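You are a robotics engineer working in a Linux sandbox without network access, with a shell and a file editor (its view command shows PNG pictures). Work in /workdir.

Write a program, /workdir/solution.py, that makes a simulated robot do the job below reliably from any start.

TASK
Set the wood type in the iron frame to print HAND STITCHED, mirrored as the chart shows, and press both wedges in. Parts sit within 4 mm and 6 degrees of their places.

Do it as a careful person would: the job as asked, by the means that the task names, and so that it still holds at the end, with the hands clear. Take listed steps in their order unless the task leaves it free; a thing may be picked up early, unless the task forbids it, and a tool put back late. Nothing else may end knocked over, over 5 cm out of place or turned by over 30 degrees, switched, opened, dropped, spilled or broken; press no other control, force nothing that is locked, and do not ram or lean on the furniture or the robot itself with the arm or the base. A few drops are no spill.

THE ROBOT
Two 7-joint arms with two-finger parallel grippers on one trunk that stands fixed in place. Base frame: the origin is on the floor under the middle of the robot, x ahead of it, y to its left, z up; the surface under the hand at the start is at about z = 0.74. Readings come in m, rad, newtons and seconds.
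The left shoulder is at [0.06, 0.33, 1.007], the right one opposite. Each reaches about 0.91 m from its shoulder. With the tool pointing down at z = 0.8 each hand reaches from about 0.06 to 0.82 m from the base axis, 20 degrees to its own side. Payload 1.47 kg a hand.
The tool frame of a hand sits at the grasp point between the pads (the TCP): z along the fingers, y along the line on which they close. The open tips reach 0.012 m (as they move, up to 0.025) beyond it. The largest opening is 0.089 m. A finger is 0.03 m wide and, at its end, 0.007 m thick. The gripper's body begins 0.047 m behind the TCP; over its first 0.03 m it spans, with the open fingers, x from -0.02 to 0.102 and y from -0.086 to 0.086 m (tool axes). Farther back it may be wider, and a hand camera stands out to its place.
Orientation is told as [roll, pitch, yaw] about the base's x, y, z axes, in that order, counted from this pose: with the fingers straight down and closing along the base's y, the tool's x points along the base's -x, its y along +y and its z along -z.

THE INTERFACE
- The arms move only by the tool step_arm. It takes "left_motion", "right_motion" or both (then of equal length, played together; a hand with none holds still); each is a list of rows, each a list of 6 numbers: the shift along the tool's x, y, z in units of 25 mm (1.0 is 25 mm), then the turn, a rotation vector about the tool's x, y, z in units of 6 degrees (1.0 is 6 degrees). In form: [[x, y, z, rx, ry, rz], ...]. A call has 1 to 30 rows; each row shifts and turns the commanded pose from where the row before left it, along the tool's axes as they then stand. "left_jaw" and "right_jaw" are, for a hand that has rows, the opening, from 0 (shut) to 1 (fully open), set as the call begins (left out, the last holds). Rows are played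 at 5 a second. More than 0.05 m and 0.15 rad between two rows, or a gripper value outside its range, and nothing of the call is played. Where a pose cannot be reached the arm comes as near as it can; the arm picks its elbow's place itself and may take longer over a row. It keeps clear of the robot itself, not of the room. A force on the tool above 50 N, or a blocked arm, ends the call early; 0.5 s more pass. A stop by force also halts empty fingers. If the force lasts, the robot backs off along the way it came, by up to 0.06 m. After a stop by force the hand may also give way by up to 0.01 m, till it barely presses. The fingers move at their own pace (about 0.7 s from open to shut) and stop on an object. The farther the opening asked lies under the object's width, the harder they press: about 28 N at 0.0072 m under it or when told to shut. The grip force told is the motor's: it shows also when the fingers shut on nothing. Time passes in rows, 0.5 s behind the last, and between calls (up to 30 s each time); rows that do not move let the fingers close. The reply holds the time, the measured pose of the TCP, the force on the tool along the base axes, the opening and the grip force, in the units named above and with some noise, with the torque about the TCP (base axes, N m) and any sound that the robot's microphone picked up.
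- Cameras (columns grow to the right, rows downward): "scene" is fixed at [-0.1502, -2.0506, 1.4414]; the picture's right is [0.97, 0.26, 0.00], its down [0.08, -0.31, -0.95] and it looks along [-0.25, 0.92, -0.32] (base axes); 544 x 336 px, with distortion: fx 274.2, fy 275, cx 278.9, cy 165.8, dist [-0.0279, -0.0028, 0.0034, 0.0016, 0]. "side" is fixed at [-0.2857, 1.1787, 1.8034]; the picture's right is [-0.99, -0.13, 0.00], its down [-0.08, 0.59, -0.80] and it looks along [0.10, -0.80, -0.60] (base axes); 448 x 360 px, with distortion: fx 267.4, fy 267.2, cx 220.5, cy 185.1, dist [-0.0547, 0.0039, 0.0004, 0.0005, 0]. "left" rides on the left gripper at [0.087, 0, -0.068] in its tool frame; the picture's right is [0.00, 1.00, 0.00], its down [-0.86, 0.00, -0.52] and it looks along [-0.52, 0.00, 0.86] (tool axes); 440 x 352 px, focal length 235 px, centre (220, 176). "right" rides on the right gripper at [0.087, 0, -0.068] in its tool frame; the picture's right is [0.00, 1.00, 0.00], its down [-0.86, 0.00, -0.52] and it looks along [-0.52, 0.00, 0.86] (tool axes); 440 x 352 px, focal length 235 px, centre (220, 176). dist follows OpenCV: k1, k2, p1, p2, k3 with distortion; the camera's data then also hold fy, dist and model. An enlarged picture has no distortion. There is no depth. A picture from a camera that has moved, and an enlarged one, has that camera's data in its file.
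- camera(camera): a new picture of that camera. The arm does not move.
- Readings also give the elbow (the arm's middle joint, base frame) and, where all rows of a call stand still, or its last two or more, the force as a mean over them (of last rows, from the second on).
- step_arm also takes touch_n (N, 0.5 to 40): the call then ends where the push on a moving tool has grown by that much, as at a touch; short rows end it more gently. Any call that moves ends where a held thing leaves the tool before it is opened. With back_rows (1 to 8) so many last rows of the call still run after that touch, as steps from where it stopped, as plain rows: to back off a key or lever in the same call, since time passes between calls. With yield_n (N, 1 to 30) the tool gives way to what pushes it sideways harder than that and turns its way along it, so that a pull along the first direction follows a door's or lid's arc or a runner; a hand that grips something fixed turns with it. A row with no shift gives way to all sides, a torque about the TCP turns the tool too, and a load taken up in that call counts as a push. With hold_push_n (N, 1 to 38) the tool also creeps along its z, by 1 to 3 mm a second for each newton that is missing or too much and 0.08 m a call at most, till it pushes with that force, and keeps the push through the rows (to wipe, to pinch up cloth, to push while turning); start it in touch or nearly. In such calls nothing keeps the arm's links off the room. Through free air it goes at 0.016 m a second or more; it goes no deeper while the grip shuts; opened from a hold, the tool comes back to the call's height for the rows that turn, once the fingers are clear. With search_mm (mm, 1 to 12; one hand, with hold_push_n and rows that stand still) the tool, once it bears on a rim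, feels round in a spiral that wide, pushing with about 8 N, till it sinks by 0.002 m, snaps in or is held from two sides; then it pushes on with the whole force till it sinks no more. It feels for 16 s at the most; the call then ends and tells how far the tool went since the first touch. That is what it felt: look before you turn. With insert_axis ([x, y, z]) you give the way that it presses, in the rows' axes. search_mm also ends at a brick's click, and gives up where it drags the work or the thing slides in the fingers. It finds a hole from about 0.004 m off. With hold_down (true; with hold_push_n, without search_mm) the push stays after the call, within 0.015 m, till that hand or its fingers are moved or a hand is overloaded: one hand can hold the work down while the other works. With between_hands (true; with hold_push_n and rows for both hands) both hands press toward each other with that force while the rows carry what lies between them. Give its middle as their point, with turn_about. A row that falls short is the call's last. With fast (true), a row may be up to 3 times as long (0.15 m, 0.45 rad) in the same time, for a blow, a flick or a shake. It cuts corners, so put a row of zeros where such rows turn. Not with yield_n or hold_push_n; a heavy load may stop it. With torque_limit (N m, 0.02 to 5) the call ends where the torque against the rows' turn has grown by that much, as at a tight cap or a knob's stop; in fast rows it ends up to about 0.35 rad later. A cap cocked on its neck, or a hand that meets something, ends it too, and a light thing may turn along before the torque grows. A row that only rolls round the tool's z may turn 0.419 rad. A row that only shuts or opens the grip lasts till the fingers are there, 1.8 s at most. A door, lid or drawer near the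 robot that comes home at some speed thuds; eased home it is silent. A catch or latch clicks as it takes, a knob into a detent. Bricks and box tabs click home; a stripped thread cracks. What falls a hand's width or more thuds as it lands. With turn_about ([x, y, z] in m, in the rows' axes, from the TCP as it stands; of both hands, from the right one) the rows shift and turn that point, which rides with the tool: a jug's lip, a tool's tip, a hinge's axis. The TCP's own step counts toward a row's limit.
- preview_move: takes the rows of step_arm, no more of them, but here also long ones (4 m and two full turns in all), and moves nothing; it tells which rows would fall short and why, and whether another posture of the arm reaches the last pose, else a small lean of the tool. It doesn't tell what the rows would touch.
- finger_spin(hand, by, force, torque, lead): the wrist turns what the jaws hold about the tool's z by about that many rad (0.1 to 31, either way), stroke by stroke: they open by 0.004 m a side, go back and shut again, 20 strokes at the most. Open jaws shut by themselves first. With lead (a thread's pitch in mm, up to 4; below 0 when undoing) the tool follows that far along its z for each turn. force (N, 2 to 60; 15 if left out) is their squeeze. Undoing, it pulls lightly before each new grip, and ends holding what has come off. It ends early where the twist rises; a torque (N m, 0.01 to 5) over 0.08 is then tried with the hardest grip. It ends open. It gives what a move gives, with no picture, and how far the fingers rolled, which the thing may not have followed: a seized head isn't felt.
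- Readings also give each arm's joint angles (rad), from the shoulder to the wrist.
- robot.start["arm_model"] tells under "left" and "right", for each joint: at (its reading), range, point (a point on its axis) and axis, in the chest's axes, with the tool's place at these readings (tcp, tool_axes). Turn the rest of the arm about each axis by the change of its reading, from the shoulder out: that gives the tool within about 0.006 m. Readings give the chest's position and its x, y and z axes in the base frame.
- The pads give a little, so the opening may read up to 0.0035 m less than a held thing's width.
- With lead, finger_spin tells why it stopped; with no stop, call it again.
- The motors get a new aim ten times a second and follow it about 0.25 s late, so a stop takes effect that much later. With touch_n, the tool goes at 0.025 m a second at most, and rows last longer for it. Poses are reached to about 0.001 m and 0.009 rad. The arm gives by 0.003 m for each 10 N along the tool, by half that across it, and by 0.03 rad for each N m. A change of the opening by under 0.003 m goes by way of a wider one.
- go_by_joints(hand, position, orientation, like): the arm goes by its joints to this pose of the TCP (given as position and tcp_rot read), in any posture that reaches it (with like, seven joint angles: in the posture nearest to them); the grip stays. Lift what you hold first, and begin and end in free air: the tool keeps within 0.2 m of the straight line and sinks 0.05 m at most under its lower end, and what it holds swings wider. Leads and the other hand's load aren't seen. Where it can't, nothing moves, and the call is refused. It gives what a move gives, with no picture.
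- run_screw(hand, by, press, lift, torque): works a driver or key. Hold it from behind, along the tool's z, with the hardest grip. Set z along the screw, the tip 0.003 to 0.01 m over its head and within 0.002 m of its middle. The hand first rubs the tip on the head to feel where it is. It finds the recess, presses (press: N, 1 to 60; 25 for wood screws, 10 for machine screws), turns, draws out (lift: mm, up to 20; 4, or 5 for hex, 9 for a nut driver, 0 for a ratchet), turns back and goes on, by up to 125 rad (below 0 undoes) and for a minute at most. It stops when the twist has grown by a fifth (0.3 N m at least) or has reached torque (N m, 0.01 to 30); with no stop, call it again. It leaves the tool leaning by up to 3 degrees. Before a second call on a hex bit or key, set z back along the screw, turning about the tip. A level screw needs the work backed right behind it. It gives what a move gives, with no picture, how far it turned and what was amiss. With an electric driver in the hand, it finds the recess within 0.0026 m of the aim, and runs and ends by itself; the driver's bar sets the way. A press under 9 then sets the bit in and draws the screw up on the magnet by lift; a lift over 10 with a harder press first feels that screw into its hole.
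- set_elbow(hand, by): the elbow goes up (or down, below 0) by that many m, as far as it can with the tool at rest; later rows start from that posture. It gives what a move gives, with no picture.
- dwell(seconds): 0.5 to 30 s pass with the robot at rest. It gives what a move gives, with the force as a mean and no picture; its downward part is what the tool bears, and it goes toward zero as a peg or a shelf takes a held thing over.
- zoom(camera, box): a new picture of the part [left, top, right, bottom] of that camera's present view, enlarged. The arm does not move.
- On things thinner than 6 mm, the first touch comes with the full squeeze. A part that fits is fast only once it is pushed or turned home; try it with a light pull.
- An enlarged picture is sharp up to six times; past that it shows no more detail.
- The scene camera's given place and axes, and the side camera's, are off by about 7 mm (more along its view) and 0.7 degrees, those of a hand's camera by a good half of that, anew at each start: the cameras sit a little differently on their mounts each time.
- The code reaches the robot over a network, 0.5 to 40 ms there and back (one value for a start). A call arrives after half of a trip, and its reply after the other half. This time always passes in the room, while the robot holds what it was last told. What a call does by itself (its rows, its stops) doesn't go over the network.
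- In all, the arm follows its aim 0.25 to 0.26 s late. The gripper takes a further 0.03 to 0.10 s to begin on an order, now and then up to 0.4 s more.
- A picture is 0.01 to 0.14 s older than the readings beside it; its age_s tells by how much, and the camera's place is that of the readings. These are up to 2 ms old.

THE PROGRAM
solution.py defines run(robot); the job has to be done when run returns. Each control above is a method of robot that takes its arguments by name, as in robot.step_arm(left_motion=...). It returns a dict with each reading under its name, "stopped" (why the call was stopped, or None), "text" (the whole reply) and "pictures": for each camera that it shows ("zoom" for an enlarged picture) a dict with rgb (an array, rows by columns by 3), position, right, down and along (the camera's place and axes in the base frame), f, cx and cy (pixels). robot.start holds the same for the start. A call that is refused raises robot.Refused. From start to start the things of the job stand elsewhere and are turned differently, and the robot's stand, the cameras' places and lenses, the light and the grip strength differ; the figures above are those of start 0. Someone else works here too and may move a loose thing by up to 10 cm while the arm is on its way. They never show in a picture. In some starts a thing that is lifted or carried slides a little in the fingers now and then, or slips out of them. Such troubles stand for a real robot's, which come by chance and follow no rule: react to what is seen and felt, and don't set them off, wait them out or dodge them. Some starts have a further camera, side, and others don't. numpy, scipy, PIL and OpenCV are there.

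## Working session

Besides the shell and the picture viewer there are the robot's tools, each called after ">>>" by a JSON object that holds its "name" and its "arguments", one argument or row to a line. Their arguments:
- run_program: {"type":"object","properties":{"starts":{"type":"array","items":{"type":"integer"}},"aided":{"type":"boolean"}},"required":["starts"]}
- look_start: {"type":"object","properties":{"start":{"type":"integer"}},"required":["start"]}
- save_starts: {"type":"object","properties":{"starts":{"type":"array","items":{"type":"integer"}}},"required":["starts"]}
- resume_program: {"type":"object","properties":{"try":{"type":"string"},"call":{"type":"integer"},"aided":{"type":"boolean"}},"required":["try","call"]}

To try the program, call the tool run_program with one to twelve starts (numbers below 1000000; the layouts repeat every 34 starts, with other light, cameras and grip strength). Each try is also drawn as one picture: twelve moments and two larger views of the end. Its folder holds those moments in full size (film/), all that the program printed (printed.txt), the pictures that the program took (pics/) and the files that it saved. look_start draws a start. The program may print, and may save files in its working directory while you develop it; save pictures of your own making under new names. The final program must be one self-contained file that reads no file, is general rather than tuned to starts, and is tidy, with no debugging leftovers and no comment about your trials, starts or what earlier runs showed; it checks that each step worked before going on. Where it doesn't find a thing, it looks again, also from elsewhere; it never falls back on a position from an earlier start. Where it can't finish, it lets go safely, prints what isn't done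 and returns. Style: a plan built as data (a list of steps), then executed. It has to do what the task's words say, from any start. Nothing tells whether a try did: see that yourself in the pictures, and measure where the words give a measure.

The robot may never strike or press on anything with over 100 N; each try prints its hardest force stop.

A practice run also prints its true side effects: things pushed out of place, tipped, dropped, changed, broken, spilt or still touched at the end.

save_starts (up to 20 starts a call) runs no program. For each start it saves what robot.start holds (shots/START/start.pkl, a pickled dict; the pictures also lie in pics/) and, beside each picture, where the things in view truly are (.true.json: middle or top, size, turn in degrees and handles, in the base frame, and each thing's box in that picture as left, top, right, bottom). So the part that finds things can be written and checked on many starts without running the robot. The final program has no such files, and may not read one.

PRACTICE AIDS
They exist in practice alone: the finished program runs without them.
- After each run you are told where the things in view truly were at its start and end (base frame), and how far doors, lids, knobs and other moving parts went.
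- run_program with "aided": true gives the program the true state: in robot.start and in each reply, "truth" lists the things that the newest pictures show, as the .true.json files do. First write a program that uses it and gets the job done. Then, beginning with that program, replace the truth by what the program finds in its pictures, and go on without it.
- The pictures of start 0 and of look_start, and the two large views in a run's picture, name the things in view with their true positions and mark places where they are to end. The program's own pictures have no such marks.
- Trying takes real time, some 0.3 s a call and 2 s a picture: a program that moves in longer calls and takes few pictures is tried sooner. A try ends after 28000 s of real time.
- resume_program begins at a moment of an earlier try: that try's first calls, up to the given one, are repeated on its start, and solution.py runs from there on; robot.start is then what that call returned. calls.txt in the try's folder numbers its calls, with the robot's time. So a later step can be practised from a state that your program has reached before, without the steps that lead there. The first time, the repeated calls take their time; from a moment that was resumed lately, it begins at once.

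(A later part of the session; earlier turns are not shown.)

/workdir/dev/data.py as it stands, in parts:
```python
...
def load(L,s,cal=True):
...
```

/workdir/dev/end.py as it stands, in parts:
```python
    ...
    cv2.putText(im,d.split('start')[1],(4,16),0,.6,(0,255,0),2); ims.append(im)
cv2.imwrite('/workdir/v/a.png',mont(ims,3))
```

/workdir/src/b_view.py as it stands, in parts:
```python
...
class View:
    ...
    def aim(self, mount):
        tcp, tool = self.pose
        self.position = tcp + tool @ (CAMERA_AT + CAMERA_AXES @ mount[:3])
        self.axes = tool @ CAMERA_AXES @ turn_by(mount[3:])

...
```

>>> {"name": "run_program", "arguments": {
  "starts": [320,321,324,325,326,333,339]
}}

```text
start 320: the program ran to its end; ended at 834 s after 814 calls; force stops 0; side effects: none; picture: runs/028_start320/film.png
truly, at the start (base frame, m): iron type frame middle [0.542, 0.049, 0.748], turned 92.0 degrees; letter h block middle [0.406, 0.386, 0.768], turned 116.0 degrees; letter a block middle [0.644, 0.112, 0.752], turned 117.0 degrees; letter n block middle [0.474, -0.39, 0.752], turned -78.0 degrees; letter d block middle [0.543, 0.08, 0.769], turned 152.0 degrees; sprig block middle [0.512, -0.247, 0.768], turned -65.0 degrees; letter s block middle [0.714, 0.034, 0.752], turned 29.0 degrees; letter t block middle [0.388, -0.086, 0.752], turned -43.0 degrees; letter i block middle [0.361, 0.402, 0.752], turned -139.0 degrees; letter t block middle [0.496, -0.109, 0.752], turned -153.0 degrees; letter c block middle [0.711, 0.161, 0.752], turned -118.0 degrees; letter h block middle [0.405, 0.237, 0.768], turned 155.0 degrees; letter e block middle [0.552, 0.14, 0.769], turned 122.0 degrees; letter d block middle [0.404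, 0.059, 0.752], turned 74.0 degrees; brass wedge middle [0.384, 0.012, 0.757], turned -173.0 degrees; brass wedge middle [0.515, -0.336, 0.773], turned 178.0 degrees
truly, at the end (base frame, m): iron type frame middle [0.542, 0.049, 0.748], turned 92.0 degrees; letter h block middle [0.516, 0.116, 0.759], turned 92.0 degrees; letter a block middle [0.517, 0.095, 0.759], turned 92.0 degrees; letter n block middle [0.517, 0.075, 0.759], turned 92.0 degrees; letter d block middle [0.567, 0.0, 0.759], turned 92.0 degrees; sprig block middle [0.519, 0.017, 0.759], turned 92.0 degrees; letter s block middle [0.564, 0.12, 0.759], turned 92.0 degrees; letter t block middle [0.564, 0.102, 0.759], turned 92.0 degrees; letter i block middle [0.565, 0.088, 0.759], turned 92.0 degrees; letter t block middle [0.565, 0.073, 0.759], turned 92.0 degrees; letter c block middle [0.565, 0.056, 0.759], turned 92.0 degrees; letter h block middle [0.566, 0.036, 0.759], turned 92.0 degrees; letter e block middle [0.567, 0.018, 0.759], turned 92.0 degrees; letter d block middle [0.518, 0.056, 0.759], turned 92.0 degrees; brass wedge middle [0.568, -0.02, 0.764], turned -89.0 degrees; brass wedge middle [0.52, -0.021, 0.764], turned -89.0 degrees
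While trying to set T (place 2 from the right in the front row): the fingers stopped 0 mm apart, which does not fit T
The type is set and both wedges are pressed in.

start 321: the program ran to its end; ended at 755 s after 719 calls; force stops 0; side effects: none; picture: runs/028_start321/film.png
truly, at the start (base frame, m): iron type frame middle [0.502, 0.111, 0.748], turned -90.0 degrees; letter h block middle [0.568, 0.271, 0.768], turned -92.0 degrees; letter a block middle [0.671, 0.364, 0.752], turned 131.0 degrees; letter n block middle [0.469, -0.156, 0.768], turned -58.0 degrees; letter d block middle [0.35, 0.429, 0.768], turned 58.0 degrees; sprig block middle [0.525, 0.086, 0.763], turned 90.0 degrees; letter s block middle [0.422, -0.086, 0.768], turned 94.0 degrees; letter t block middle [0.414, -0.017, 0.749], turned 99.0 degrees; letter i block middle [0.463, 0.124, 0.769], turned 147.0 degrees; letter t block middle [0.539, -0.345, 0.752], turned 168.0 degrees; letter c block middle [0.391, 0.35, 0.768], turned -151.0 degrees; letter h block middle [0.622, 0.204, 0.752], turned 151.0 degrees; letter e block middle [0.4, 0.197, 0.752], turned 62.0 degrees; letter d block middle [0.558, 0.4, 0.768], turned 31.0 degrees; brass wedge middle [0.338, -0.041, 0.757], turned -104.0 degrees; brass wedge middle [0.651, -0.219, 0.773], turned -140.0 degrees
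truly, at the end (base frame, m): iron type frame middle [0.502, 0.111, 0.748], turned -90.0 degrees; letter h block middle [0.526, 0.043, 0.759], turned -90.0 degrees; letter a block middle [0.526, 0.064, 0.759], turned -90.0 degrees; letter n block middle [0.526, 0.084, 0.759], turned -90.0 degrees; letter d block middle [0.478, 0.161, 0.759], turned -90.0 degrees; sprig block middle [0.526, 0.142, 0.759], turned -90.0 degrees; letter s block middle [0.478, 0.041, 0.759], turned -90.0 degrees; letter t block middle [0.478, 0.087, 0.759], turned -90.0 degrees; letter i block middle [0.478, 0.073, 0.759], turned -90.0 degrees; letter t block middle [0.478, 0.058, 0.759], turned -90.0 degrees; letter c block middle [0.478, 0.105, 0.759], turned -90.0 degrees; letter h block middle [0.478, 0.125, 0.759], turned -90.0 degrees; letter e block middle [0.478, 0.143, 0.759], turned -90.0 degrees; letter d block middle [0.526, 0.103, 0.759], turned -90.0 degrees; brass wedge middle [0.526, 0.18, 0.764], turned -91.0 degrees; brass wedge middle [0.478, 0.181, 0.764], turned -90.0 degrees
The type is set and both wedges are pressed in.

start 324: the program ran to its end; ended at 878 s after 847 calls; force stops 0; side effects: none; picture: runs/028_start324/film.png
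truly, at the start (base frame, m): iron type frame middle [0.584, 0.024, 0.748], turned -84.0 degrees; letter h block middle [0.373, 0.317, 0.752], turned 89.0 degrees; letter a block middle [0.653, 0.295, 0.768], turned -124.0 degrees; letter n block middle [0.683, -0.24, 0.768], turned -119.0 degrees; letter d block middle [0.536, 0.159, 0.752], turned 134.0 degrees; sprig block middle [0.409, -0.389, 0.752], turned -22.0 degrees; letter s block middle [0.555, 0.042, 0.764], turned 96.0 degrees; letter t block middle [0.626, -0.116, 0.749], turned 28.0 degrees; letter i block middle [0.455, 0.119, 0.752], turned -123.0 degrees; letter t block middle [0.548, -0.4, 0.752], turned -88.0 degrees; letter c block middle [0.528, 0.086, 0.769], turned 121.0 degrees; letter h block middle [0.62, 0.095, 0.769], turned 121.0 degrees; letter e block middle [0.62, 0.159, 0.752], turned -110.0 degrees; letter d block middle [0.45, 0.02, 0.752], turned -92.0 degrees; brass wedge middle [0.61, -0.001, 0.77], turned 42.0 degrees; brass wedge middle [0.598, -0.337, 0.773], turned -168.0 degrees
truly, at the end (base frame, m): iron type frame middle [0.584, 0.024, 0.748], turned -84.0 degrees; letter h block middle [0.558, 0.035, 0.759], turned -84.0 degrees; letter a block middle [0.613, -0.02, 0.759], turned -84.0 degrees; letter n block middle [0.611, 0.0, 0.759], turned -84.0 degrees; letter d block middle [0.554, 0.071, 0.759], turned -84.0 degrees; sprig block middle [0.604, 0.057, 0.759], turned -84.0 degrees; letter s block middle [0.567, -0.048, 0.759], turned -84.0 degrees; letter t block middle [0.562, -0.002, 0.759], turned -84.0 degrees; letter i block middle [0.564, -0.017, 0.759], turned -84.0 degrees; letter t block middle [0.565, -0.031, 0.759], turned -84.0 degrees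; letter c block middle [0.561, 0.016, 0.759], turned -84.0 degrees; letter h block middle [0.615, -0.041, 0.759], turned -84.0 degrees; letter e block middle [0.557, 0.054, 0.759], turned -84.0 degrees; letter d block middle [0.608, 0.019, 0.759], turned -84.0 degrees; brass wedge middle [0.6, 0.096, 0.764], turned -84.0 degrees; brass wedge middle [0.552, 0.09, 0.764], turned -84.0 degrees
While trying to set wedge (place 6 from the right in the back row): wedge slipped out of the fingers
The type is set and both wedges are pressed in.

start 325: the program ran to its end; ended at 699 s after 698 calls; force stops 0; side effects: none; picture: runs/028_start325/film.png
truly, at the start (base frame, m): iron type frame middle [0.605, -0.07, 0.748], turned -90.0 degrees; letter h block middle [0.522, -0.015, 0.752], turned -88.0 degrees; letter a block middle [0.726, -0.016, 0.752], turned 167.0 degrees; letter n block middle [0.513, -0.285, 0.768], turned -50.0 degrees; letter d block middle [0.465, 0.252, 0.768], turned -74.0 degrees; sprig block middle [0.748, -0.182, 0.752], turned 87.0 degrees; letter s block middle [0.641, -0.166, 0.769], turned 119.0 degrees; letter t block middle [0.678, -0.089, 0.752], turned -19.0 degrees; letter i block middle [0.442, 0.15, 0.768], turned 164.0 degrees; letter t block middle [0.533, -0.432, 0.768], turned -3.0 degrees; letter c block middle [0.776, 0.236, 0.752], turned 77.0 degrees; letter h block middle [0.433, -0.12, 0.752], turned -118.0 degrees; letter e block middle [0.53, -0.062, 0.752], turned 103.0 degrees; letter d block middle [0.681, 0.021, 0.752], turned -50.0 degrees; brass wedge middle [0.507, -0.195, 0.757], turned 153.0 degrees; brass wedge middle [0.579, -0.131, 0.764], turned -168.0 degrees
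truly, at the end (base frame, m): iron type frame middle [0.605, -0.07, 0.748], turned -90.0 degrees; letter d block middle [0.629, -0.077, 0.759], turned -90.0 degrees; sprig block middle [0.629, -0.039, 0.759], turned -90.0 degrees; letter t block middle [0.581, -0.093, 0.759], turned -90.0 degrees; letter c block middle [0.581, -0.075, 0.759], turned -90.0 degrees; letter h block middle [0.581, -0.056, 0.759], turned -90.0 degrees; letter e block middle [0.581, -0.037, 0.759], turned -90.0 degrees; letter d block middle [0.581, -0.02, 0.759], turned -90.0 degrees; brass wedge middle [0.581, 0.0, 0.764], turned 90.0 degrees; brass wedge middle [0.629, 0.0, 0.764], turned 90.0 degrees; wedge parts board middle [0.602, -0.377, 0.75], turned -91.0 degrees; letter r block middle [0.686, -0.448, 0.768], turned -91.0 degrees; wood type board middle [0.565, 0.211, 0.75], turned -88.0 degrees; letter k block middle [0.492, 0.138, 0.768], turned -88.0 degrees; letter l block middle [0.688, -0.308, 0.768], turned -91.0 degrees
The type is set and both wedges are pressed in.

start 326: the program ran to its end; ended at 763 s after 754 calls; force stops 0; side effects: none; picture: runs/028_start326/film.png
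truly, at the start (base frame, m): iron type frame middle [0.592, 0.059, 0.748], turned -97.0 degrees; letter h block middle [0.483, 0.401, 0.768], turned 147.0 degrees; letter a block middle [0.695, 0.136, 0.752], turned -52.0 degrees; letter n block middle [0.472, -0.403, 0.752], turned -54.0 degrees; letter d block middle [0.549, 0.15, 0.769], turned -79.0 degrees; sprig block middle [0.644, 0.047, 0.769], turned -108.0 degrees; letter s block middle [0.585, 0.142, 0.769], turned 178.0 degrees; letter t block middle [0.468, -0.105, 0.752], turned -72.0 degrees; letter i block middle [0.717, 0.189, 0.752], turned 92.0 degrees; letter t block middle [0.534, -0.404, 0.752], turned -20.0 degrees; letter c block middle [0.668, 0.38, 0.768], turned -83.0 degrees; letter h block middle [0.59, 0.043, 0.769], turned 169.0 degrees; letter e block middle [0.45, 0.157, 0.752], turned 134.0 degrees; letter d block middle [0.725, -0.062, 0.752], turned 28.0 degrees; brass wedge middle [0.523, -0.048, 0.757], turned -63.0 degrees; brass wedge middle [0.562, -0.28, 0.773], turned 173.0 degrees
truly, at the end (base frame, m): iron type frame middle [0.592, 0.059, 0.748], turned -97.0 degrees; letter h block middle [0.571, 0.076, 0.759], turned -97.0 degrees; letter a block middle [0.61, 0.01, 0.759], turned -97.0 degrees; letter n block middle [0.613, 0.029, 0.759], turned -97.0 degrees; letter d block middle [0.615, 0.048, 0.759], turned -97.0 degrees; sprig block middle [0.62, 0.087, 0.759], turned -97.0 degrees; letter s block middle [0.56, -0.007, 0.759], turned -97.0 degrees; letter t block middle [0.562, 0.01, 0.759], turned -97.0 degrees; letter i block middle [0.563, 0.024, 0.759], turned -97.0 degrees; letter t block middle [0.566, 0.039, 0.759], turned -97.0 degrees; letter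 c block middle [0.568, 0.056, 0.759], turned -97.0 degrees; letter h block middle [0.608, -0.011, 0.759], turned -97.0 degrees; letter e block middle [0.572, 0.094, 0.759], turned -97.0 degrees; letter d block middle [0.574, 0.111, 0.759], turned -97.0 degrees; brass wedge middle [0.625, 0.125, 0.764], turned -97.0 degrees; brass wedge middle [0.577, 0.131, 0.764], turned -97.0 degrees
The type is set and both wedges are pressed in.

start 333: the program ran to its end; ended at 907 s after 813 calls; force stops 0; side effects: none; picture: runs/028_start333/film.png
truly, at the start (base frame, m): iron type frame middle [0.699, -0.089, 0.748], turned -95.0 degrees; letter h block middle [0.629, -0.058, 0.758], turned 51.0 degrees; letter a block middle [0.708, 0.268, 0.768], turned 20.0 degrees; letter n block middle [0.614, -0.483, 0.752], turned 180.0 degrees; letter d block middle [0.742, 0.048, 0.752], turned -66.0 degrees; sprig block middle [0.586, -0.127, 0.752], turned -96.0 degrees; letter s block middle [0.426, -0.269, 0.752], turned 53.0 degrees; letter t block middle [0.517, -0.165, 0.752], turned 170.0 degrees; letter t block middle [0.524, -0.092, 0.752], turned 132.0 degrees; letter c block middle [0.426, 0.186, 0.752], turned 168.0 degrees; letter h block middle [0.468, 0.033, 0.752], turned -49.0 degrees; letter e block middle [0.778, -0.067, 0.752], turned 76.0 degrees; letter d block middle [0.558, 0.051, 0.752], turned 9.0 degrees; brass wedge middle [0.561, -0.431, 0.773], turned -79.0 degrees; brass wedge middle [0.44, -0.213, 0.757], turned 1.0 degrees; letter k block middle [0.533, 0.135, 0.768], turned -87.0 degrees
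truly, at the end (base frame, m): iron type frame middle [0.699, -0.089, 0.748], turned -95.0 degrees; letter h block middle [0.717, -0.158, 0.759], turned -95.0 degrees; letter a block middle [0.718, -0.138, 0.759], turned -95.0 degrees; letter n block middle [0.72, -0.118, 0.759], turned -95.0 degrees; letter d block middle [0.679, -0.037, 0.759], turned -95.0 degrees; sprig block middle [0.725, -0.06, 0.759], turned -95.0 degrees; letter s block middle [0.669, -0.156, 0.759], turned -95.0 degrees; letter t block middle [0.67, -0.139, 0.759], turned -95.0 degrees; letter i block middle [0.671, -0.124, 0.759], turned -95.0 degrees; letter t block middle [0.673, -0.11, 0.759], turned -95.0 degrees; letter c block middle [0.674, -0.092, 0.759], turned -95.0 degrees; letter h block middle [0.677, -0.073, 0.759], turned -95.0 degrees; letter e block middle [0.678, -0.054, 0.759], turned -95.0 degrees; letter d block middle [0.722, -0.098, 0.759], turned -95.0 degrees; brass wedge middle [0.729, -0.022, 0.764], turned 85.0 degrees; wedge parts board middle [0.595, -0.345, 0.75], turned -90.0 degrees
The type is set and both wedges are pressed in.

start 339: the program ran to its end; ended at 739 s after 718 calls; force stops 0; side effects: none; picture: runs/028_start339/film.png
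truly, at the start (base frame, m): iron type frame middle [0.528, 0.066, 0.748], turned 123.0 degrees; letter h block middle [0.771, 0.35, 0.752], turned -146.0 degrees; letter a block middle [0.573, 0.198, 0.752], turned 62.0 degrees; letter n block middle [0.473, -0.231, 0.768], turned 119.0 degrees; letter d block middle [0.692, 0.303, 0.768], turned -15.0 degrees; sprig block middle [0.539, 0.136, 0.769], turned -36.0 degrees; letter s block middle [0.526, 0.064, 0.769], turned 172.0 degrees; letter t block middle [0.574, 0.034, 0.759], turned 38.0 degrees; letter i block middle [0.565, 0.318, 0.768], turned -62.0 degrees; letter t block middle [0.64, 0.015, 0.752], turned -139.0 degrees; letter c block middle [0.772, 0.056, 0.752], turned -31.0 degrees; letter h block middle [0.617, 0.115, 0.752], turned 139.0 degrees; letter e block middle [0.53, 0.02, 0.763], turned -60.0 degrees; letter d block middle [0.676, 0.057, 0.752], turned -12.0 degrees; brass wedge middle [0.586, -0.226, 0.773], turned 117.0 degrees; brass wedge middle [0.567, -0.338, 0.757], turned 27.0 degrees
truly, at the end (base frame, m): iron type frame middle [0.528, 0.066, 0.748], turned 123.0 degrees; letter h block middle [0.556, 0.068, 0.759], turned 123.0 degrees; letter a block middle [0.483, 0.093, 0.759], turned 123.0 degrees; letter n block middle [0.493, 0.076, 0.759], turned 123.0 degrees; letter d block middle [0.576, 0.037, 0.759], turned 123.0 degrees; sprig block middle [0.525, 0.027, 0.759], turned 123.0 degrees; letter s block middle [0.51, 0.137, 0.759], turned 123.0 degrees; letter t block middle [0.52, 0.123, 0.759], turned 123.0 degrees; letter i block middle [0.528, 0.111, 0.759], turned 123.0 degrees; letter t block middle [0.535, 0.099, 0.759], turned 123.0 degrees; letter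 c block middle [0.545, 0.084, 0.759], turned 123.0 degrees; letter h block middle [0.471, 0.11, 0.759], turned 123.0 degrees; letter e block middle [0.566, 0.052, 0.759], turned 123.0 degrees; letter d block middle [0.504, 0.06, 0.759], turned 123.0 degrees; brass wedge middle [0.546, -0.005, 0.764], turned 123.0 degrees; brass wedge middle [0.586, 0.021, 0.764], turned 124.0 degrees
The type is set and both wedges are pressed in.
```

View /workdir/runs/028_start325/film.png

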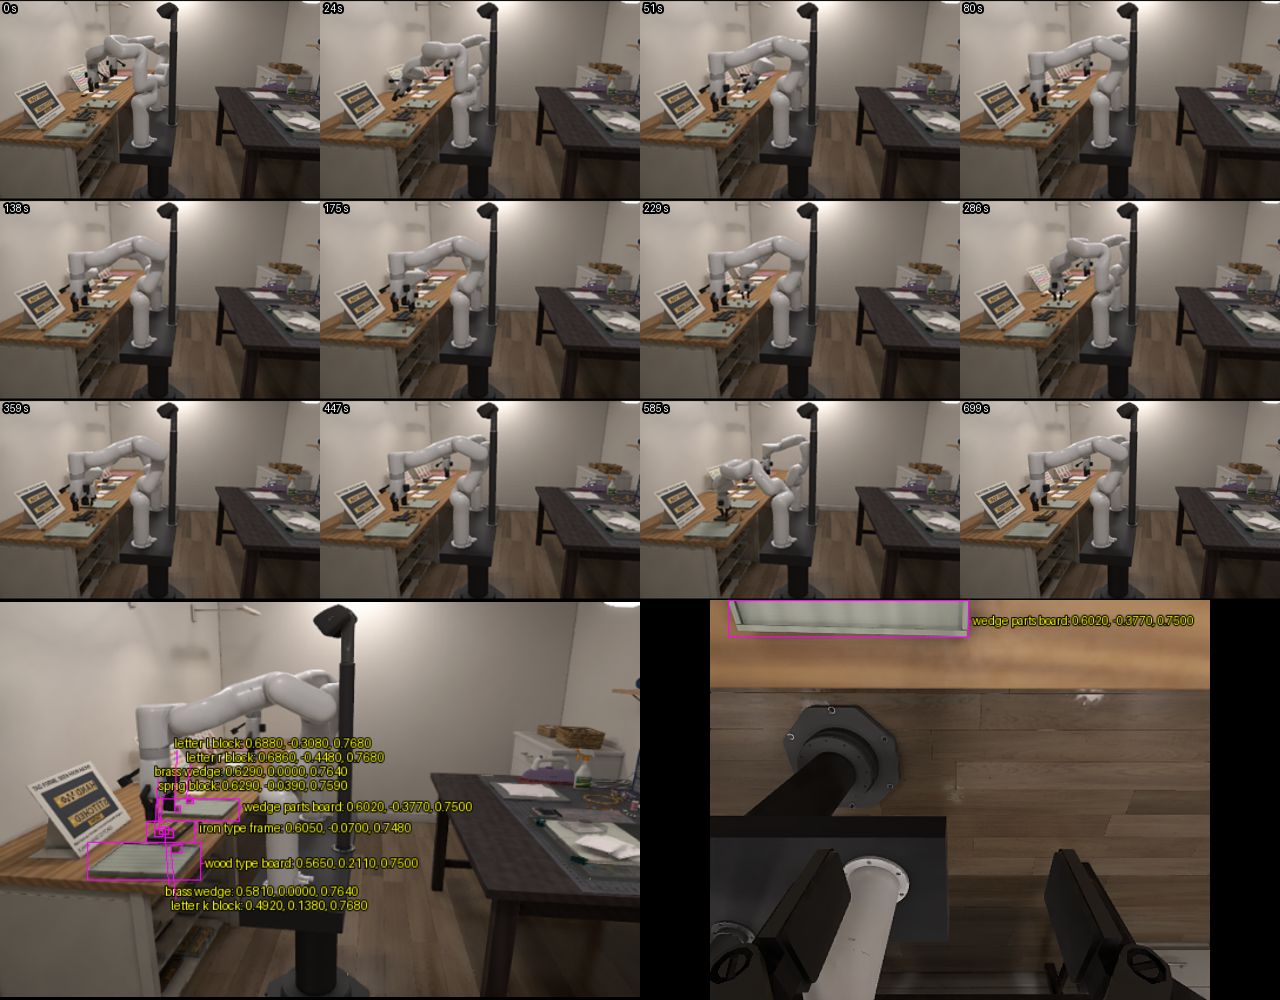

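```bash
cd /workdir; ls runs/028_start325 runs/028_start325/pics | tail -30; tail -30 runs/028_start325/calls.txt
```

```text
726_zoom.json
726_zoom.png
727_zoom.json
727_zoom.png
728_zoom.json
728_zoom.png
729_zoom.json
729_zoom.png
730_zoom.json
730_zoom.png
732_right.json
732_right.png
733_zoom.json
733_zoom.png
734_zoom.json
734_zoom.png
735_zoom.json
735_zoom.png
736_zoom.json
736_zoom.png
737_zoom.json
737_zoom.png
738_zoom.json
738_zoom.png
739_zoom.json
739_zoom.png
740_zoom.json
740_zoom.png
741_zoom.json
741_zoom.png
669 681.6 s zoom
670 681.6 s zoom
671 681.6 s zoom
672 681.7 s zoom
673 681.7 s zoom
674 685.0 s step_arm
675 685.1 s camera
676 685.1 s zoom
677 685.2 s zoom
678 685.2 s zoom
679 685.2 s zoom
680 685.2 s zoom
681 685.3 s zoom
682 685.3 s zoom
683 685.4 s zoom
684 685.4 s zoom
685 688.7 s step_arm
686 688.8 s camera
687 688.8 s zoom
688 688.8 s zoom
689 688.9 s zoom
690 688.9 s zoom
691 688.9 s zoom
692 689.0 s zoom
693 689.0 s zoom
694 689.0 s zoom
695 689.0 s zoom
696 695.8 s step_arm
697 698.6 s go_by_joints
698 699.4 s step_arm
```

```bash
cd /workdir; cat runs/028_start325/pics/737_zoom.json; echo; cat > dev/last.py <<'EOF'
"""usage: last.py RUN start:x,y,yaw ...  -> v/a.png: the frame (true pose) rectified from each try's last zoom tiles"""
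import sys,glob,json,cv2,numpy as np
run=sys.argv[1]; ims=[]
for a in sys.argv[2:]:
    s,p=a.split(':'); x,y,yaw=map(float,p.split(',')); yaw=np.radians(yaw)
    fs=sorted(glob.glob(f'/workdir/runs/{run}_start{s}/pics/*_zoom.json'),key=lambda f:int(f.split('/')[-1].split('_')[0]))[-36:]
    u,v=np.meshgrid(np.arange(-.105,.105,.00035),np.arange(.062,-.062,-.00035))
    P=np.stack([x+u*np.cos(yaw)-v*np.sin(yaw),y+u*np.sin(yaw)+v*np.cos(yaw),0*u+.770],-1)
    best=None
    for k in range(0,len(fs),9):
        im=np.zeros(u.shape+(3,),np.uint8); cov=np.zeros(u.shape,bool)
        for f in fs[k:k+9]:
            c=json.load(open(f)); src=cv2.imread(f[:-4]+'png'); d=P-c['position']; z=d@c['along']
            mx,my=(c['f']*(d@c['right'])/z+c['cx']-.5).astype('f4'),(c['f']*(d@c['down'])/z+c['cy']-.5).astype('f4')
            ok=(mx>-.6)&(my>-.6)&(mx<src.shape[1]-.4)&(my<src.shape[0]-.4)&(z>0)
            im[ok]=cv2.remap(src,mx,my,cv2.INTER_LINEAR,borderMode=cv2.BORDER_REPLICATE)[ok]; cov|=ok
        e=np.array(c['position'])-[x,y,0]; score=cov.mean()-1.0*(-e[0]*np.sin(yaw)+e[1]*np.cos(yaw))
        if best is None or score>best[0]: best=score,im
    im=best[1]; im=np.clip(255*(im/np.percentile(im,99.5))**.75,0,255).astype(np.uint8)
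    cv2.putText(im,s,(4,20),0,.7,(0,255,0),2); ims.append(im)
while len(ims)%2: ims.append(ims[0]*0)
cv2.imwrite('/workdir/v/a.png',np.vstack([np.hstack(ims[i:i+2]) for i in range(0,len(ims),2)]))
EOF
python dev/last.py 028 320:.542,.049,92 321:.502,.111,-90 324:.584,.024,-84 325:.605,-.07,-90 326:.592,.059,-97 333:.699,-.089,-95 339:.528,.066,123
```

```text
{"position": [0.6481, -0.2499, 0.9444], "right": [-0.9739, -0.2266, 0.0017], "down": [-0.1566, 0.6786, 0.7177], "along": [-0.1638, 0.6987, -0.6964], "f": 705.7, "cx": 220.0, "cy": 176.0, "age_s": 0.037}
```

View /workdir/v/a.png

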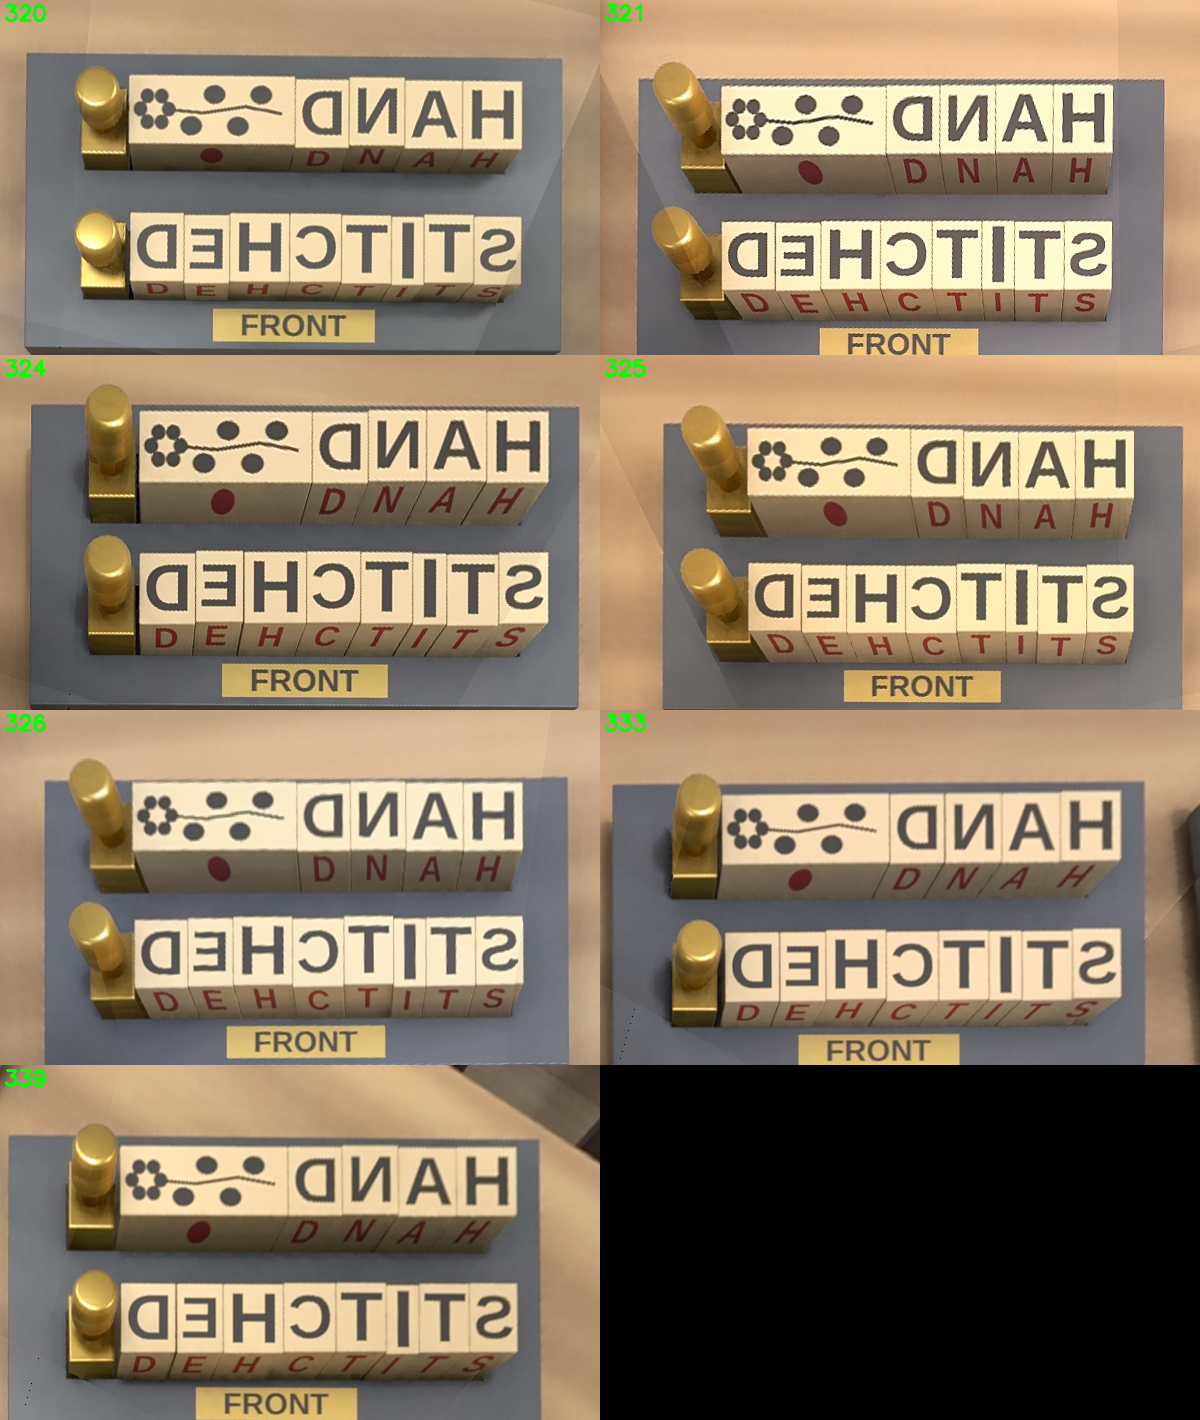

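```bash
cd /workdir; rm -rf runs/028_*/pics
```

```text
(no output)
```

>>> {"name": "run_program", "arguments": {
  "starts": [340,342,344,345,346,348,353]
}}

```text
start 340: the program ran to its end; ended at 896 s after 814 calls; force stops 0; side effects: none; picture: runs/029_start340/film.png
truly, at the start (base frame, m): iron type frame middle [0.499, 0.008, 0.748], turned -93.0 degrees; letter h block middle [0.407, 0.068, 0.752], turned 45.0 degrees; letter a block middle [0.378, 0.392, 0.752], turned -168.0 degrees; letter n block middle [0.39, -0.069, 0.752], turned 75.0 degrees; letter d block middle [0.627, 0.038, 0.752], turned -67.0 degrees; sprig block middle [0.654, -0.079, 0.752], turned 121.0 degrees; letter s block middle [0.519, -0.045, 0.763], turned -88.0 degrees; letter t block middle [0.522, -0.351, 0.768], turned 149.0 degrees; letter i block middle [0.623, 0.31, 0.768], turned 100.0 degrees; letter t block middle [0.384, -0.112, 0.752], turned -139.0 degrees; letter c block middle [0.544, 0.165, 0.768], turned 0.0 degrees; letter h block middle [0.475, 0.033, 0.763], turned 86.0 degrees; letter e block middle [0.616, 0.235, 0.768], turned 135.0 degrees; letter d block middle [0.464, -0.138, 0.752], turned -98.0 degrees; brass wedge middle [0.632, -0.303, 0.773], turned 57.0 degrees; brass wedge middle [0.366, -0.392, 0.773], turned 13.0 degrees
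truly, at the end (base frame, m): iron type frame middle [0.498, 0.008, 0.748], turned -93.0 degrees; letter h block middle [0.476, 0.023, 0.759], turned -93.0 degrees; letter a block middle [0.52, -0.04, 0.759], turned -93.0 degrees; letter n block middle [0.521, -0.02, 0.759], turned -93.0 degrees; letter d block middle [0.477, 0.059, 0.759], turned -93.0 degrees; sprig block middle [0.524, 0.038, 0.759], turned -93.0 degrees; letter s block middle [0.471, -0.06, 0.759], turned -93.0 degrees; letter t block middle [0.473, -0.014, 0.759], turned -93.0 degrees; letter i block middle [0.473, -0.029, 0.759], turned -93.0 degrees; letter t block middle [0.471, -0.043, 0.759], turned -93.0 degrees; letter c block middle [0.475, 0.004, 0.759], turned -93.0 degrees; letter h block middle [0.519, -0.061, 0.759], turned -93.0 degrees; letter e block middle [0.476, 0.042, 0.759], turned -93.0 degrees; letter d block middle [0.522, -0.001, 0.759], turned -93.0 degrees; brass wedge middle [0.526, 0.076, 0.764], turned -93.0 degrees; brass wedge middle [0.478, 0.079, 0.764], turned 87.0 degrees
While trying to set sprig (place 5 from the right in the back row): the fingers stopped 0 mm apart, which does not fit sprig
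The type is set and both wedges are pressed in.

start 342: the program ran to its end; ended at 674 s after 685 calls; force stops 0; side effects: none; picture: runs/029_start342/film.png
truly, at the start (base frame, m): iron type frame middle [0.543, 0.146, 0.748], turned -104.0 degrees; letter h block middle [0.371, 0.549, 0.752], turned 142.0 degrees; letter a block middle [0.584, 0.548, 0.752], turned -165.0 degrees; letter n block middle [0.562, 0.123, 0.763], turned -96.0 degrees; letter d block middle [0.623, 0.306, 0.768], turned -62.0 degrees; sprig block middle [0.415, -0.306, 0.752], turned 107.0 degrees; letter s block middle [0.654, 0.015, 0.752], turned -86.0 degrees; letter t block middle [0.521, -0.139, 0.768], turned -143.0 degrees; letter i block middle [0.433, 0.247, 0.752], turned 165.0 degrees; letter t block middle [0.626, -0.103, 0.768], turned -91.0 degrees; letter c block middle [0.442, 0.476, 0.768], turned 105.0 degrees; letter h block middle [0.377, 0.209, 0.752], turned 160.0 degrees; letter e block middle [0.414, 0.429, 0.768], turned 7.0 degrees; letter d block middle [0.506, 0.333, 0.768], turned 162.0 degrees; brass wedge middle [0.347, 0.076, 0.757], turned 131.0 degrees; brass wedge middle [0.495, 0.008, 0.757], turned -64.0 degrees
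truly, at the end (base frame, m): iron type frame middle [0.543, 0.146, 0.748], turned -104.0 degrees; letter h block middle [0.523, 0.165, 0.759], turned -104.0 degrees; letter a block middle [0.555, 0.094, 0.759], turned -104.0 degrees; letter n block middle [0.56, 0.114, 0.759], turned -104.0 degrees; letter d block middle [0.564, 0.133, 0.759], turned -104.0 degrees; sprig block middle [0.574, 0.17, 0.759], turned -104.0 degrees; letter s block middle [0.503, 0.084, 0.759], turned -104.0 degrees; letter t block middle [0.507, 0.1, 0.759], turned -104.0 degrees; letter i block middle [0.51, 0.115, 0.759], turned -104.0 degrees; letter t block middle [0.514, 0.129, 0.759], turned -104.0 degrees; letter c block middle [0.518, 0.146, 0.759], turned -104.0 degrees; letter h block middle [0.55, 0.075, 0.759], turned -104.0 degrees; letter e block middle [0.528, 0.183, 0.759], turned -104.0 degrees; letter d block middle [0.531, 0.2, 0.759], turned -103.0 degrees; brass wedge middle [0.536, 0.219, 0.764], turned 76.0 degrees; brass wedge middle [0.583, 0.208, 0.764], turned -104.0 degrees
The type is set and both wedges are pressed in.

start 344: the program ran to its end; ended at 805 s after 789 calls; force stops 0; side effects: none; picture: runs/029_start344/film.png
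truly, at the start (base frame, m): iron type frame middle [0.574, 0.007, 0.748], turned -98.0 degrees; letter h block middle [0.616, 0.348, 0.768], turned -56.0 degrees; letter a block middle [0.721, 0.244, 0.752], turned 103.0 degrees; letter n block middle [0.673, -0.027, 0.752], turned -145.0 degrees; letter d block middle [0.384, 0.059, 0.752], turned 123.0 degrees; sprig block middle [0.438, 0.03, 0.752], turned -58.0 degrees; letter s block middle [0.376, -0.11, 0.752], turned -54.0 degrees; letter t block middle [0.61, -0.083, 0.769], turned 61.0 degrees; letter i block middle [0.483, 0.024, 0.752], turned -2.0 degrees; letter t block middle [0.55, 0.021, 0.763], turned -34.0 degrees; letter c block middle [0.407, 0.259, 0.768], turned 168.0 degrees; letter h block middle [0.501, -0.115, 0.75], turned -89.0 degrees; letter e block middle [0.393, 0.114, 0.752], turned 54.0 degrees; letter d block middle [0.688, 0.064, 0.752], turned -2.0 degrees; brass wedge middle [0.561, -0.462, 0.757], turned -160.0 degrees; brass wedge middle [0.609, -0.159, 0.757], turned -90.0 degrees
truly, at the end (base frame, m): iron type frame middle [0.574, 0.007, 0.748], turned -98.0 degrees; letter h block middle [0.588, -0.063, 0.759], turned -98.0 degrees; letter a block middle [0.591, -0.043, 0.759], turned -98.0 degrees; letter n block middle [0.594, -0.023, 0.759], turned -98.0 degrees; letter d block middle [0.558, 0.061, 0.759], turned -98.0 degrees; sprig block middle [0.603, 0.034, 0.759], turned -98.0 degrees; letter s block middle [0.54, -0.058, 0.759], turned -98.0 degrees; letter t block middle [0.543, -0.041, 0.759], turned -98.0 degrees; letter i block middle [0.545, -0.027, 0.759], turned -98.0 degrees; letter t block middle [0.546, -0.012, 0.759], turned -98.0 degrees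; letter c block middle [0.549, 0.005, 0.759], turned -98.0 degrees; letter h block middle [0.552, 0.025, 0.759], turned -98.0 degrees; letter e block middle [0.555, 0.043, 0.759], turned -98.0 degrees; letter d block middle [0.597, -0.004, 0.759], turned -98.0 degrees; brass wedge middle [0.56, 0.08, 0.764], turned -98.0 degrees; brass wedge middle [0.608, 0.073, 0.764], turned -99.0 degrees
While trying to set T (place 4 from the right in the front row): the fingers stopped 0 mm apart, which does not fit T
The type is set and both wedges are pressed in.

start 345: the program ran to its end; ended at 817 s after 817 calls; force stops 0; side effects: none; picture: runs/029_start345/film.png
truly, at the start (base frame, m): iron type frame middle [0.52, 0.088, 0.748], turned -93.0 degrees; letter h block middle [0.656, 0.208, 0.752], turned 172.0 degrees; letter a block middle [0.515, 0.396, 0.768], turned -5.0 degrees; letter n block middle [0.662, -0.021, 0.752], turned -34.0 degrees; letter d block middle [0.685, 0.369, 0.768], turned 163.0 degrees; sprig block middle [0.404, 0.022, 0.752], turned 172.0 degrees; letter s block middle [0.435, 0.141, 0.748], turned -177.0 degrees; letter t block middle [0.593, -0.054, 0.752], turned 156.0 degrees; letter i block middle [0.426, 0.177, 0.752], turned 34.0 degrees; letter t block middle [0.552, -0.036, 0.752], turned 75.0 degrees; letter c block middle [0.441, 0.259, 0.768], turned -7.0 degrees; letter h block middle [0.534, 0.312, 0.768], turned 90.0 degrees; letter e block middle [0.633, 0.11, 0.752], turned -86.0 degrees; letter d block middle [0.527, 0.123, 0.769], turned 100.0 degrees; brass wedge middle [0.418, -0.345, 0.757], turned 14.0 degrees; brass wedge middle [0.514, -0.369, 0.757], turned -96.0 degrees
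truly, at the end (base frame, m): iron type frame middle [0.52, 0.088, 0.748], turned -93.0 degrees; letter h block middle [0.54, 0.019, 0.759], turned -93.0 degrees; letter a block middle [0.542, 0.04, 0.759], turned -93.0 degrees; letter n block middle [0.543, 0.059, 0.759], turned -93.0 degrees; letter d block middle [0.499, 0.14, 0.759], turned -93.0 degrees; sprig block middle [0.545, 0.117, 0.759], turned -93.0 degrees; letter s block middle [0.492, 0.019, 0.759], turned -93.0 degrees; letter t block middle [0.495, 0.066, 0.759], turned -93.0 degrees; letter i block middle [0.494, 0.051, 0.759], turned -93.0 degrees; letter t block middle [0.493, 0.037, 0.759], turned -93.0 degrees; letter c block middle [0.496, 0.083, 0.759], turned -93.0 degrees; letter h block middle [0.497, 0.103, 0.759], turned -93.0 degrees; letter e block middle [0.498, 0.121, 0.759], turned -93.0 degrees; letter d block middle [0.543, 0.079, 0.759], turned -93.0 degrees; brass wedge middle [0.5, 0.159, 0.764], turned 87.0 degrees; brass wedge middle [0.548, 0.156, 0.764], turned -93.0 degrees
While trying to clear the frame: D slipped out of the fingers
While trying to set wedge (place 9 from the right in the front row): wedge slipped out of the fingers
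The type is set and both wedges are pressed in.

start 346: the program ran to its end; ended at 846 s after 814 calls; force stops 0; side effects: none; picture: runs/029_start346/film.png
truly, at the start (base frame, m): iron type frame middle [0.546, 0.064, 0.748], turned -87.0 degrees; letter h block middle [0.43, 0.285, 0.768], turned -172.0 degrees; letter a block middle [0.384, 0.165, 0.752], turned 42.0 degrees; letter n block middle [0.636, -0.02, 0.752], turned 26.0 degrees; letter d block middle [0.683, 0.402, 0.768], turned -118.0 degrees; sprig block middle [0.708, -0.226, 0.752], turned 89.0 degrees; letter s block middle [0.436, -0.405, 0.752], turned -81.0 degrees; letter t block middle [0.505, -0.284, 0.768], turned -109.0 degrees; letter i block middle [0.392, 0.077, 0.752], turned 18.0 degrees; letter t block middle [0.389, -0.003, 0.752], turned 62.0 degrees; letter c block middle [0.379, 0.338, 0.752], turned 91.0 degrees; letter h block middle [0.503, 0.111, 0.769], turned 39.0 degrees; letter e block middle [0.626, 0.111, 0.752], turned 88.0 degrees; letter d block middle [0.463, 0.064, 0.749], turned -17.0 degrees; brass wedge middle [0.579, -0.113, 0.757], turned 90.0 degrees; brass wedge middle [0.505, -0.034, 0.774], turned 174.0 degrees
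truly, at the end (base frame, m): iron type frame middle [0.546, 0.064, 0.748], turned -87.0 degrees; letter h block middle [0.521, 0.077, 0.759], turned -87.0 degrees; letter a block middle [0.572, 0.018, 0.759], turned -87.0 degrees; letter n block middle [0.57, 0.038, 0.759], turned -87.0 degrees; letter d block middle [0.57, 0.057, 0.759], turned -87.0 degrees; sprig block middle [0.568, 0.096, 0.759], turned -87.0 degrees; letter s block middle [0.525, -0.007, 0.759], turned -87.0 degrees; letter t block middle [0.524, 0.01, 0.759], turned -87.0 degrees; letter i block middle [0.523, 0.025, 0.759], turned -87.0 degrees; letter t block middle [0.522, 0.039, 0.759], turned -87.0 degrees; letter c block middle [0.522, 0.057, 0.759], turned -87.0 degrees; letter h block middle [0.572, -0.002, 0.759], turned -87.0 degrees; letter e block middle [0.521, 0.095, 0.759], turned -87.0 degrees; letter d block middle [0.519, 0.113, 0.759], turned -87.0 degrees; brass wedge middle [0.566, 0.135, 0.764], turned 93.0 degrees; brass wedge middle [0.518, 0.132, 0.764], turned 93.0 degrees
While trying to set wedge (place 6 from the right in the back row): wedge slipped out of the fingers
The type is set and both wedges are pressed in.

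start 348: the program ran to its end; ended at 831 s after 808 calls; force stops 0; side effects: none; picture: runs/029_start348/film.png
truly, at the start (base frame, m): iron type frame middle [0.556, -0.065, 0.748], turned -89.0 degrees; letter h block middle [0.506, 0.247, 0.768], turned 149.0 degrees; letter a block middle [0.561, 0.141, 0.768], turned 129.0 degrees; letter n block middle [0.468, -0.343, 0.768], turned 108.0 degrees; letter d block middle [0.716, 0.027, 0.752], turned -52.0 degrees; sprig block middle [0.66, -0.174, 0.752], turned 153.0 degrees; letter s block middle [0.517, -0.03, 0.769], turned 167.0 degrees; letter t block middle [0.379, -0.44, 0.752], turned 10.0 degrees; letter i block middle [0.695, -0.033, 0.752], turned 61.0 degrees; letter t block middle [0.471, -0.167, 0.752], turned 173.0 degrees; letter c block middle [0.714, 0.213, 0.752], turned 4.0 degrees; letter h block middle [0.439, 0.056, 0.752], turned 120.0 degrees; letter e block middle [0.394, -0.013, 0.752], turned 38.0 degrees; letter d block middle [0.439, -0.1, 0.752], turned 4.0 degrees; brass wedge middle [0.548, -0.505, 0.757], turned 16.0 degrees; brass wedge middle [0.588, -0.091, 0.76], turned -180.0 degrees
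truly, at the end (base frame, m): iron type frame middle [0.556, -0.065, 0.748], turned -89.0 degrees; letter h block middle [0.532, -0.051, 0.759], turned -89.0 degrees; letter d block middle [0.531, -0.015, 0.759], turned -90.0 degrees; sprig block middle [0.579, -0.034, 0.759], turned -89.0 degrees; letter s block middle [0.533, -0.135, 0.759], turned -89.0 degrees; letter t block middle [0.532, -0.118, 0.759], turned -89.0 degrees; letter i block middle [0.533, -0.103, 0.759], turned -89.0 degrees; letter t block middle [0.532, -0.089, 0.759], turned -89.0 degrees; letter c block middle [0.531, -0.071, 0.759], turned -89.0 degrees; letter h block middle [0.58, -0.132, 0.759], turned -89.0 degrees; letter e block middle [0.531, -0.033, 0.759], turned -89.0 degrees; brass wedge middle [0.579, 0.005, 0.764], turned 91.0 degrees; brass wedge middle [0.531, 0.004, 0.764], turned 91.0 degrees; wedge parts board middle [0.545, -0.345, 0.75], turned -90.0 degrees; letter r block middle [0.63, -0.415, 0.768], turned -90.0 degrees; letter l block middle [0.63, -0.275, 0.768], turned -90.0 degrees
While trying to set T (place 2 from the right in the front row): T slipped out of the fingers
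The type is set and both wedges are pressed in.

start 353: the program ran to its end; ended at 719 s after 699 calls; force stops 0; side effects: none; picture: runs/029_start353/film.png
truly, at the start (base frame, m): iron type frame middle [0.605, 0.08, 0.748], turned -90.0 degrees; letter h block middle [0.603, 0.314, 0.768], turned 122.0 degrees; letter a block middle [0.741, 0.508, 0.752], turned -45.0 degrees; letter n block middle [0.617, 0.007, 0.769], turned 128.0 degrees; letter d block middle [0.729, 0.361, 0.768], turned -96.0 degrees; sprig block middle [0.623, -0.133, 0.768], turned -48.0 degrees; letter s block middle [0.659, 0.159, 0.769], turned 33.0 degrees; letter t block middle [0.705, 0.012, 0.752], turned 103.0 degrees; letter i block middle [0.481, 0.041, 0.752], turned 121.0 degrees; letter t block middle [0.521, 0.058, 0.752], turned 124.0 degrees; letter c block middle [0.687, 0.438, 0.768], turned 132.0 degrees; letter h block middle [0.677, 0.078, 0.752], turned -130.0 degrees; letter e block middle [0.717, 0.169, 0.752], turned -117.0 degrees; letter d block middle [0.563, 0.008, 0.769], turned 73.0 degrees; brass wedge middle [0.605, -0.061, 0.757], turned 108.0 degrees; brass wedge middle [0.54, -0.202, 0.773], turned 177.0 degrees
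truly, at the end (base frame, m): iron type frame middle [0.605, 0.08, 0.748], turned -90.0 degrees; letter h block middle [0.629, 0.013, 0.759], turned -90.0 degrees; letter a block middle [0.628, 0.033, 0.759], turned -90.0 degrees; letter n block middle [0.628, 0.053, 0.759], turned -90.0 degrees; letter d block middle [0.581, 0.13, 0.759], turned -90.0 degrees; sprig block middle [0.629, 0.111, 0.759], turned -90.0 degrees; letter s block middle [0.581, 0.011, 0.759], turned -90.0 degrees; letter t block middle [0.581, 0.057, 0.759], turned -90.0 degrees; letter i block middle [0.58, 0.042, 0.759], turned -90.0 degrees; letter t block middle [0.581, 0.028, 0.759], turned -90.0 degrees; letter c block middle [0.581, 0.075, 0.759], turned -90.0 degrees; letter h block middle [0.581, 0.094, 0.759], turned -90.0 degrees; letter e block middle [0.581, 0.113, 0.759], turned -90.0 degrees; letter d block middle [0.629, 0.073, 0.759], turned -90.0 degrees; brass wedge middle [0.629, 0.15, 0.764], turned 90.0 degrees; brass wedge middle [0.581, 0.15, 0.764], turned -90.0 degrees
The type is set and both wedges are pressed in.
```

```bash
cd /workdir; md5sum solution.py; ls runs | tail -8; python dev/last.py 029 340:.498,.008,-93 342:.543,.146,-104 344:.574,.007,-98 345:.52,.088,-93 346:.546,.064,-87 348:.556,-.065,-89 353:.605,.08,-90
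```

```text
9f36c20415be29d2e17f174686229bfe  solution.py
028_start339
029_start340
029_start342
029_start344
029_start345
029_start346
029_start348
029_start353
```

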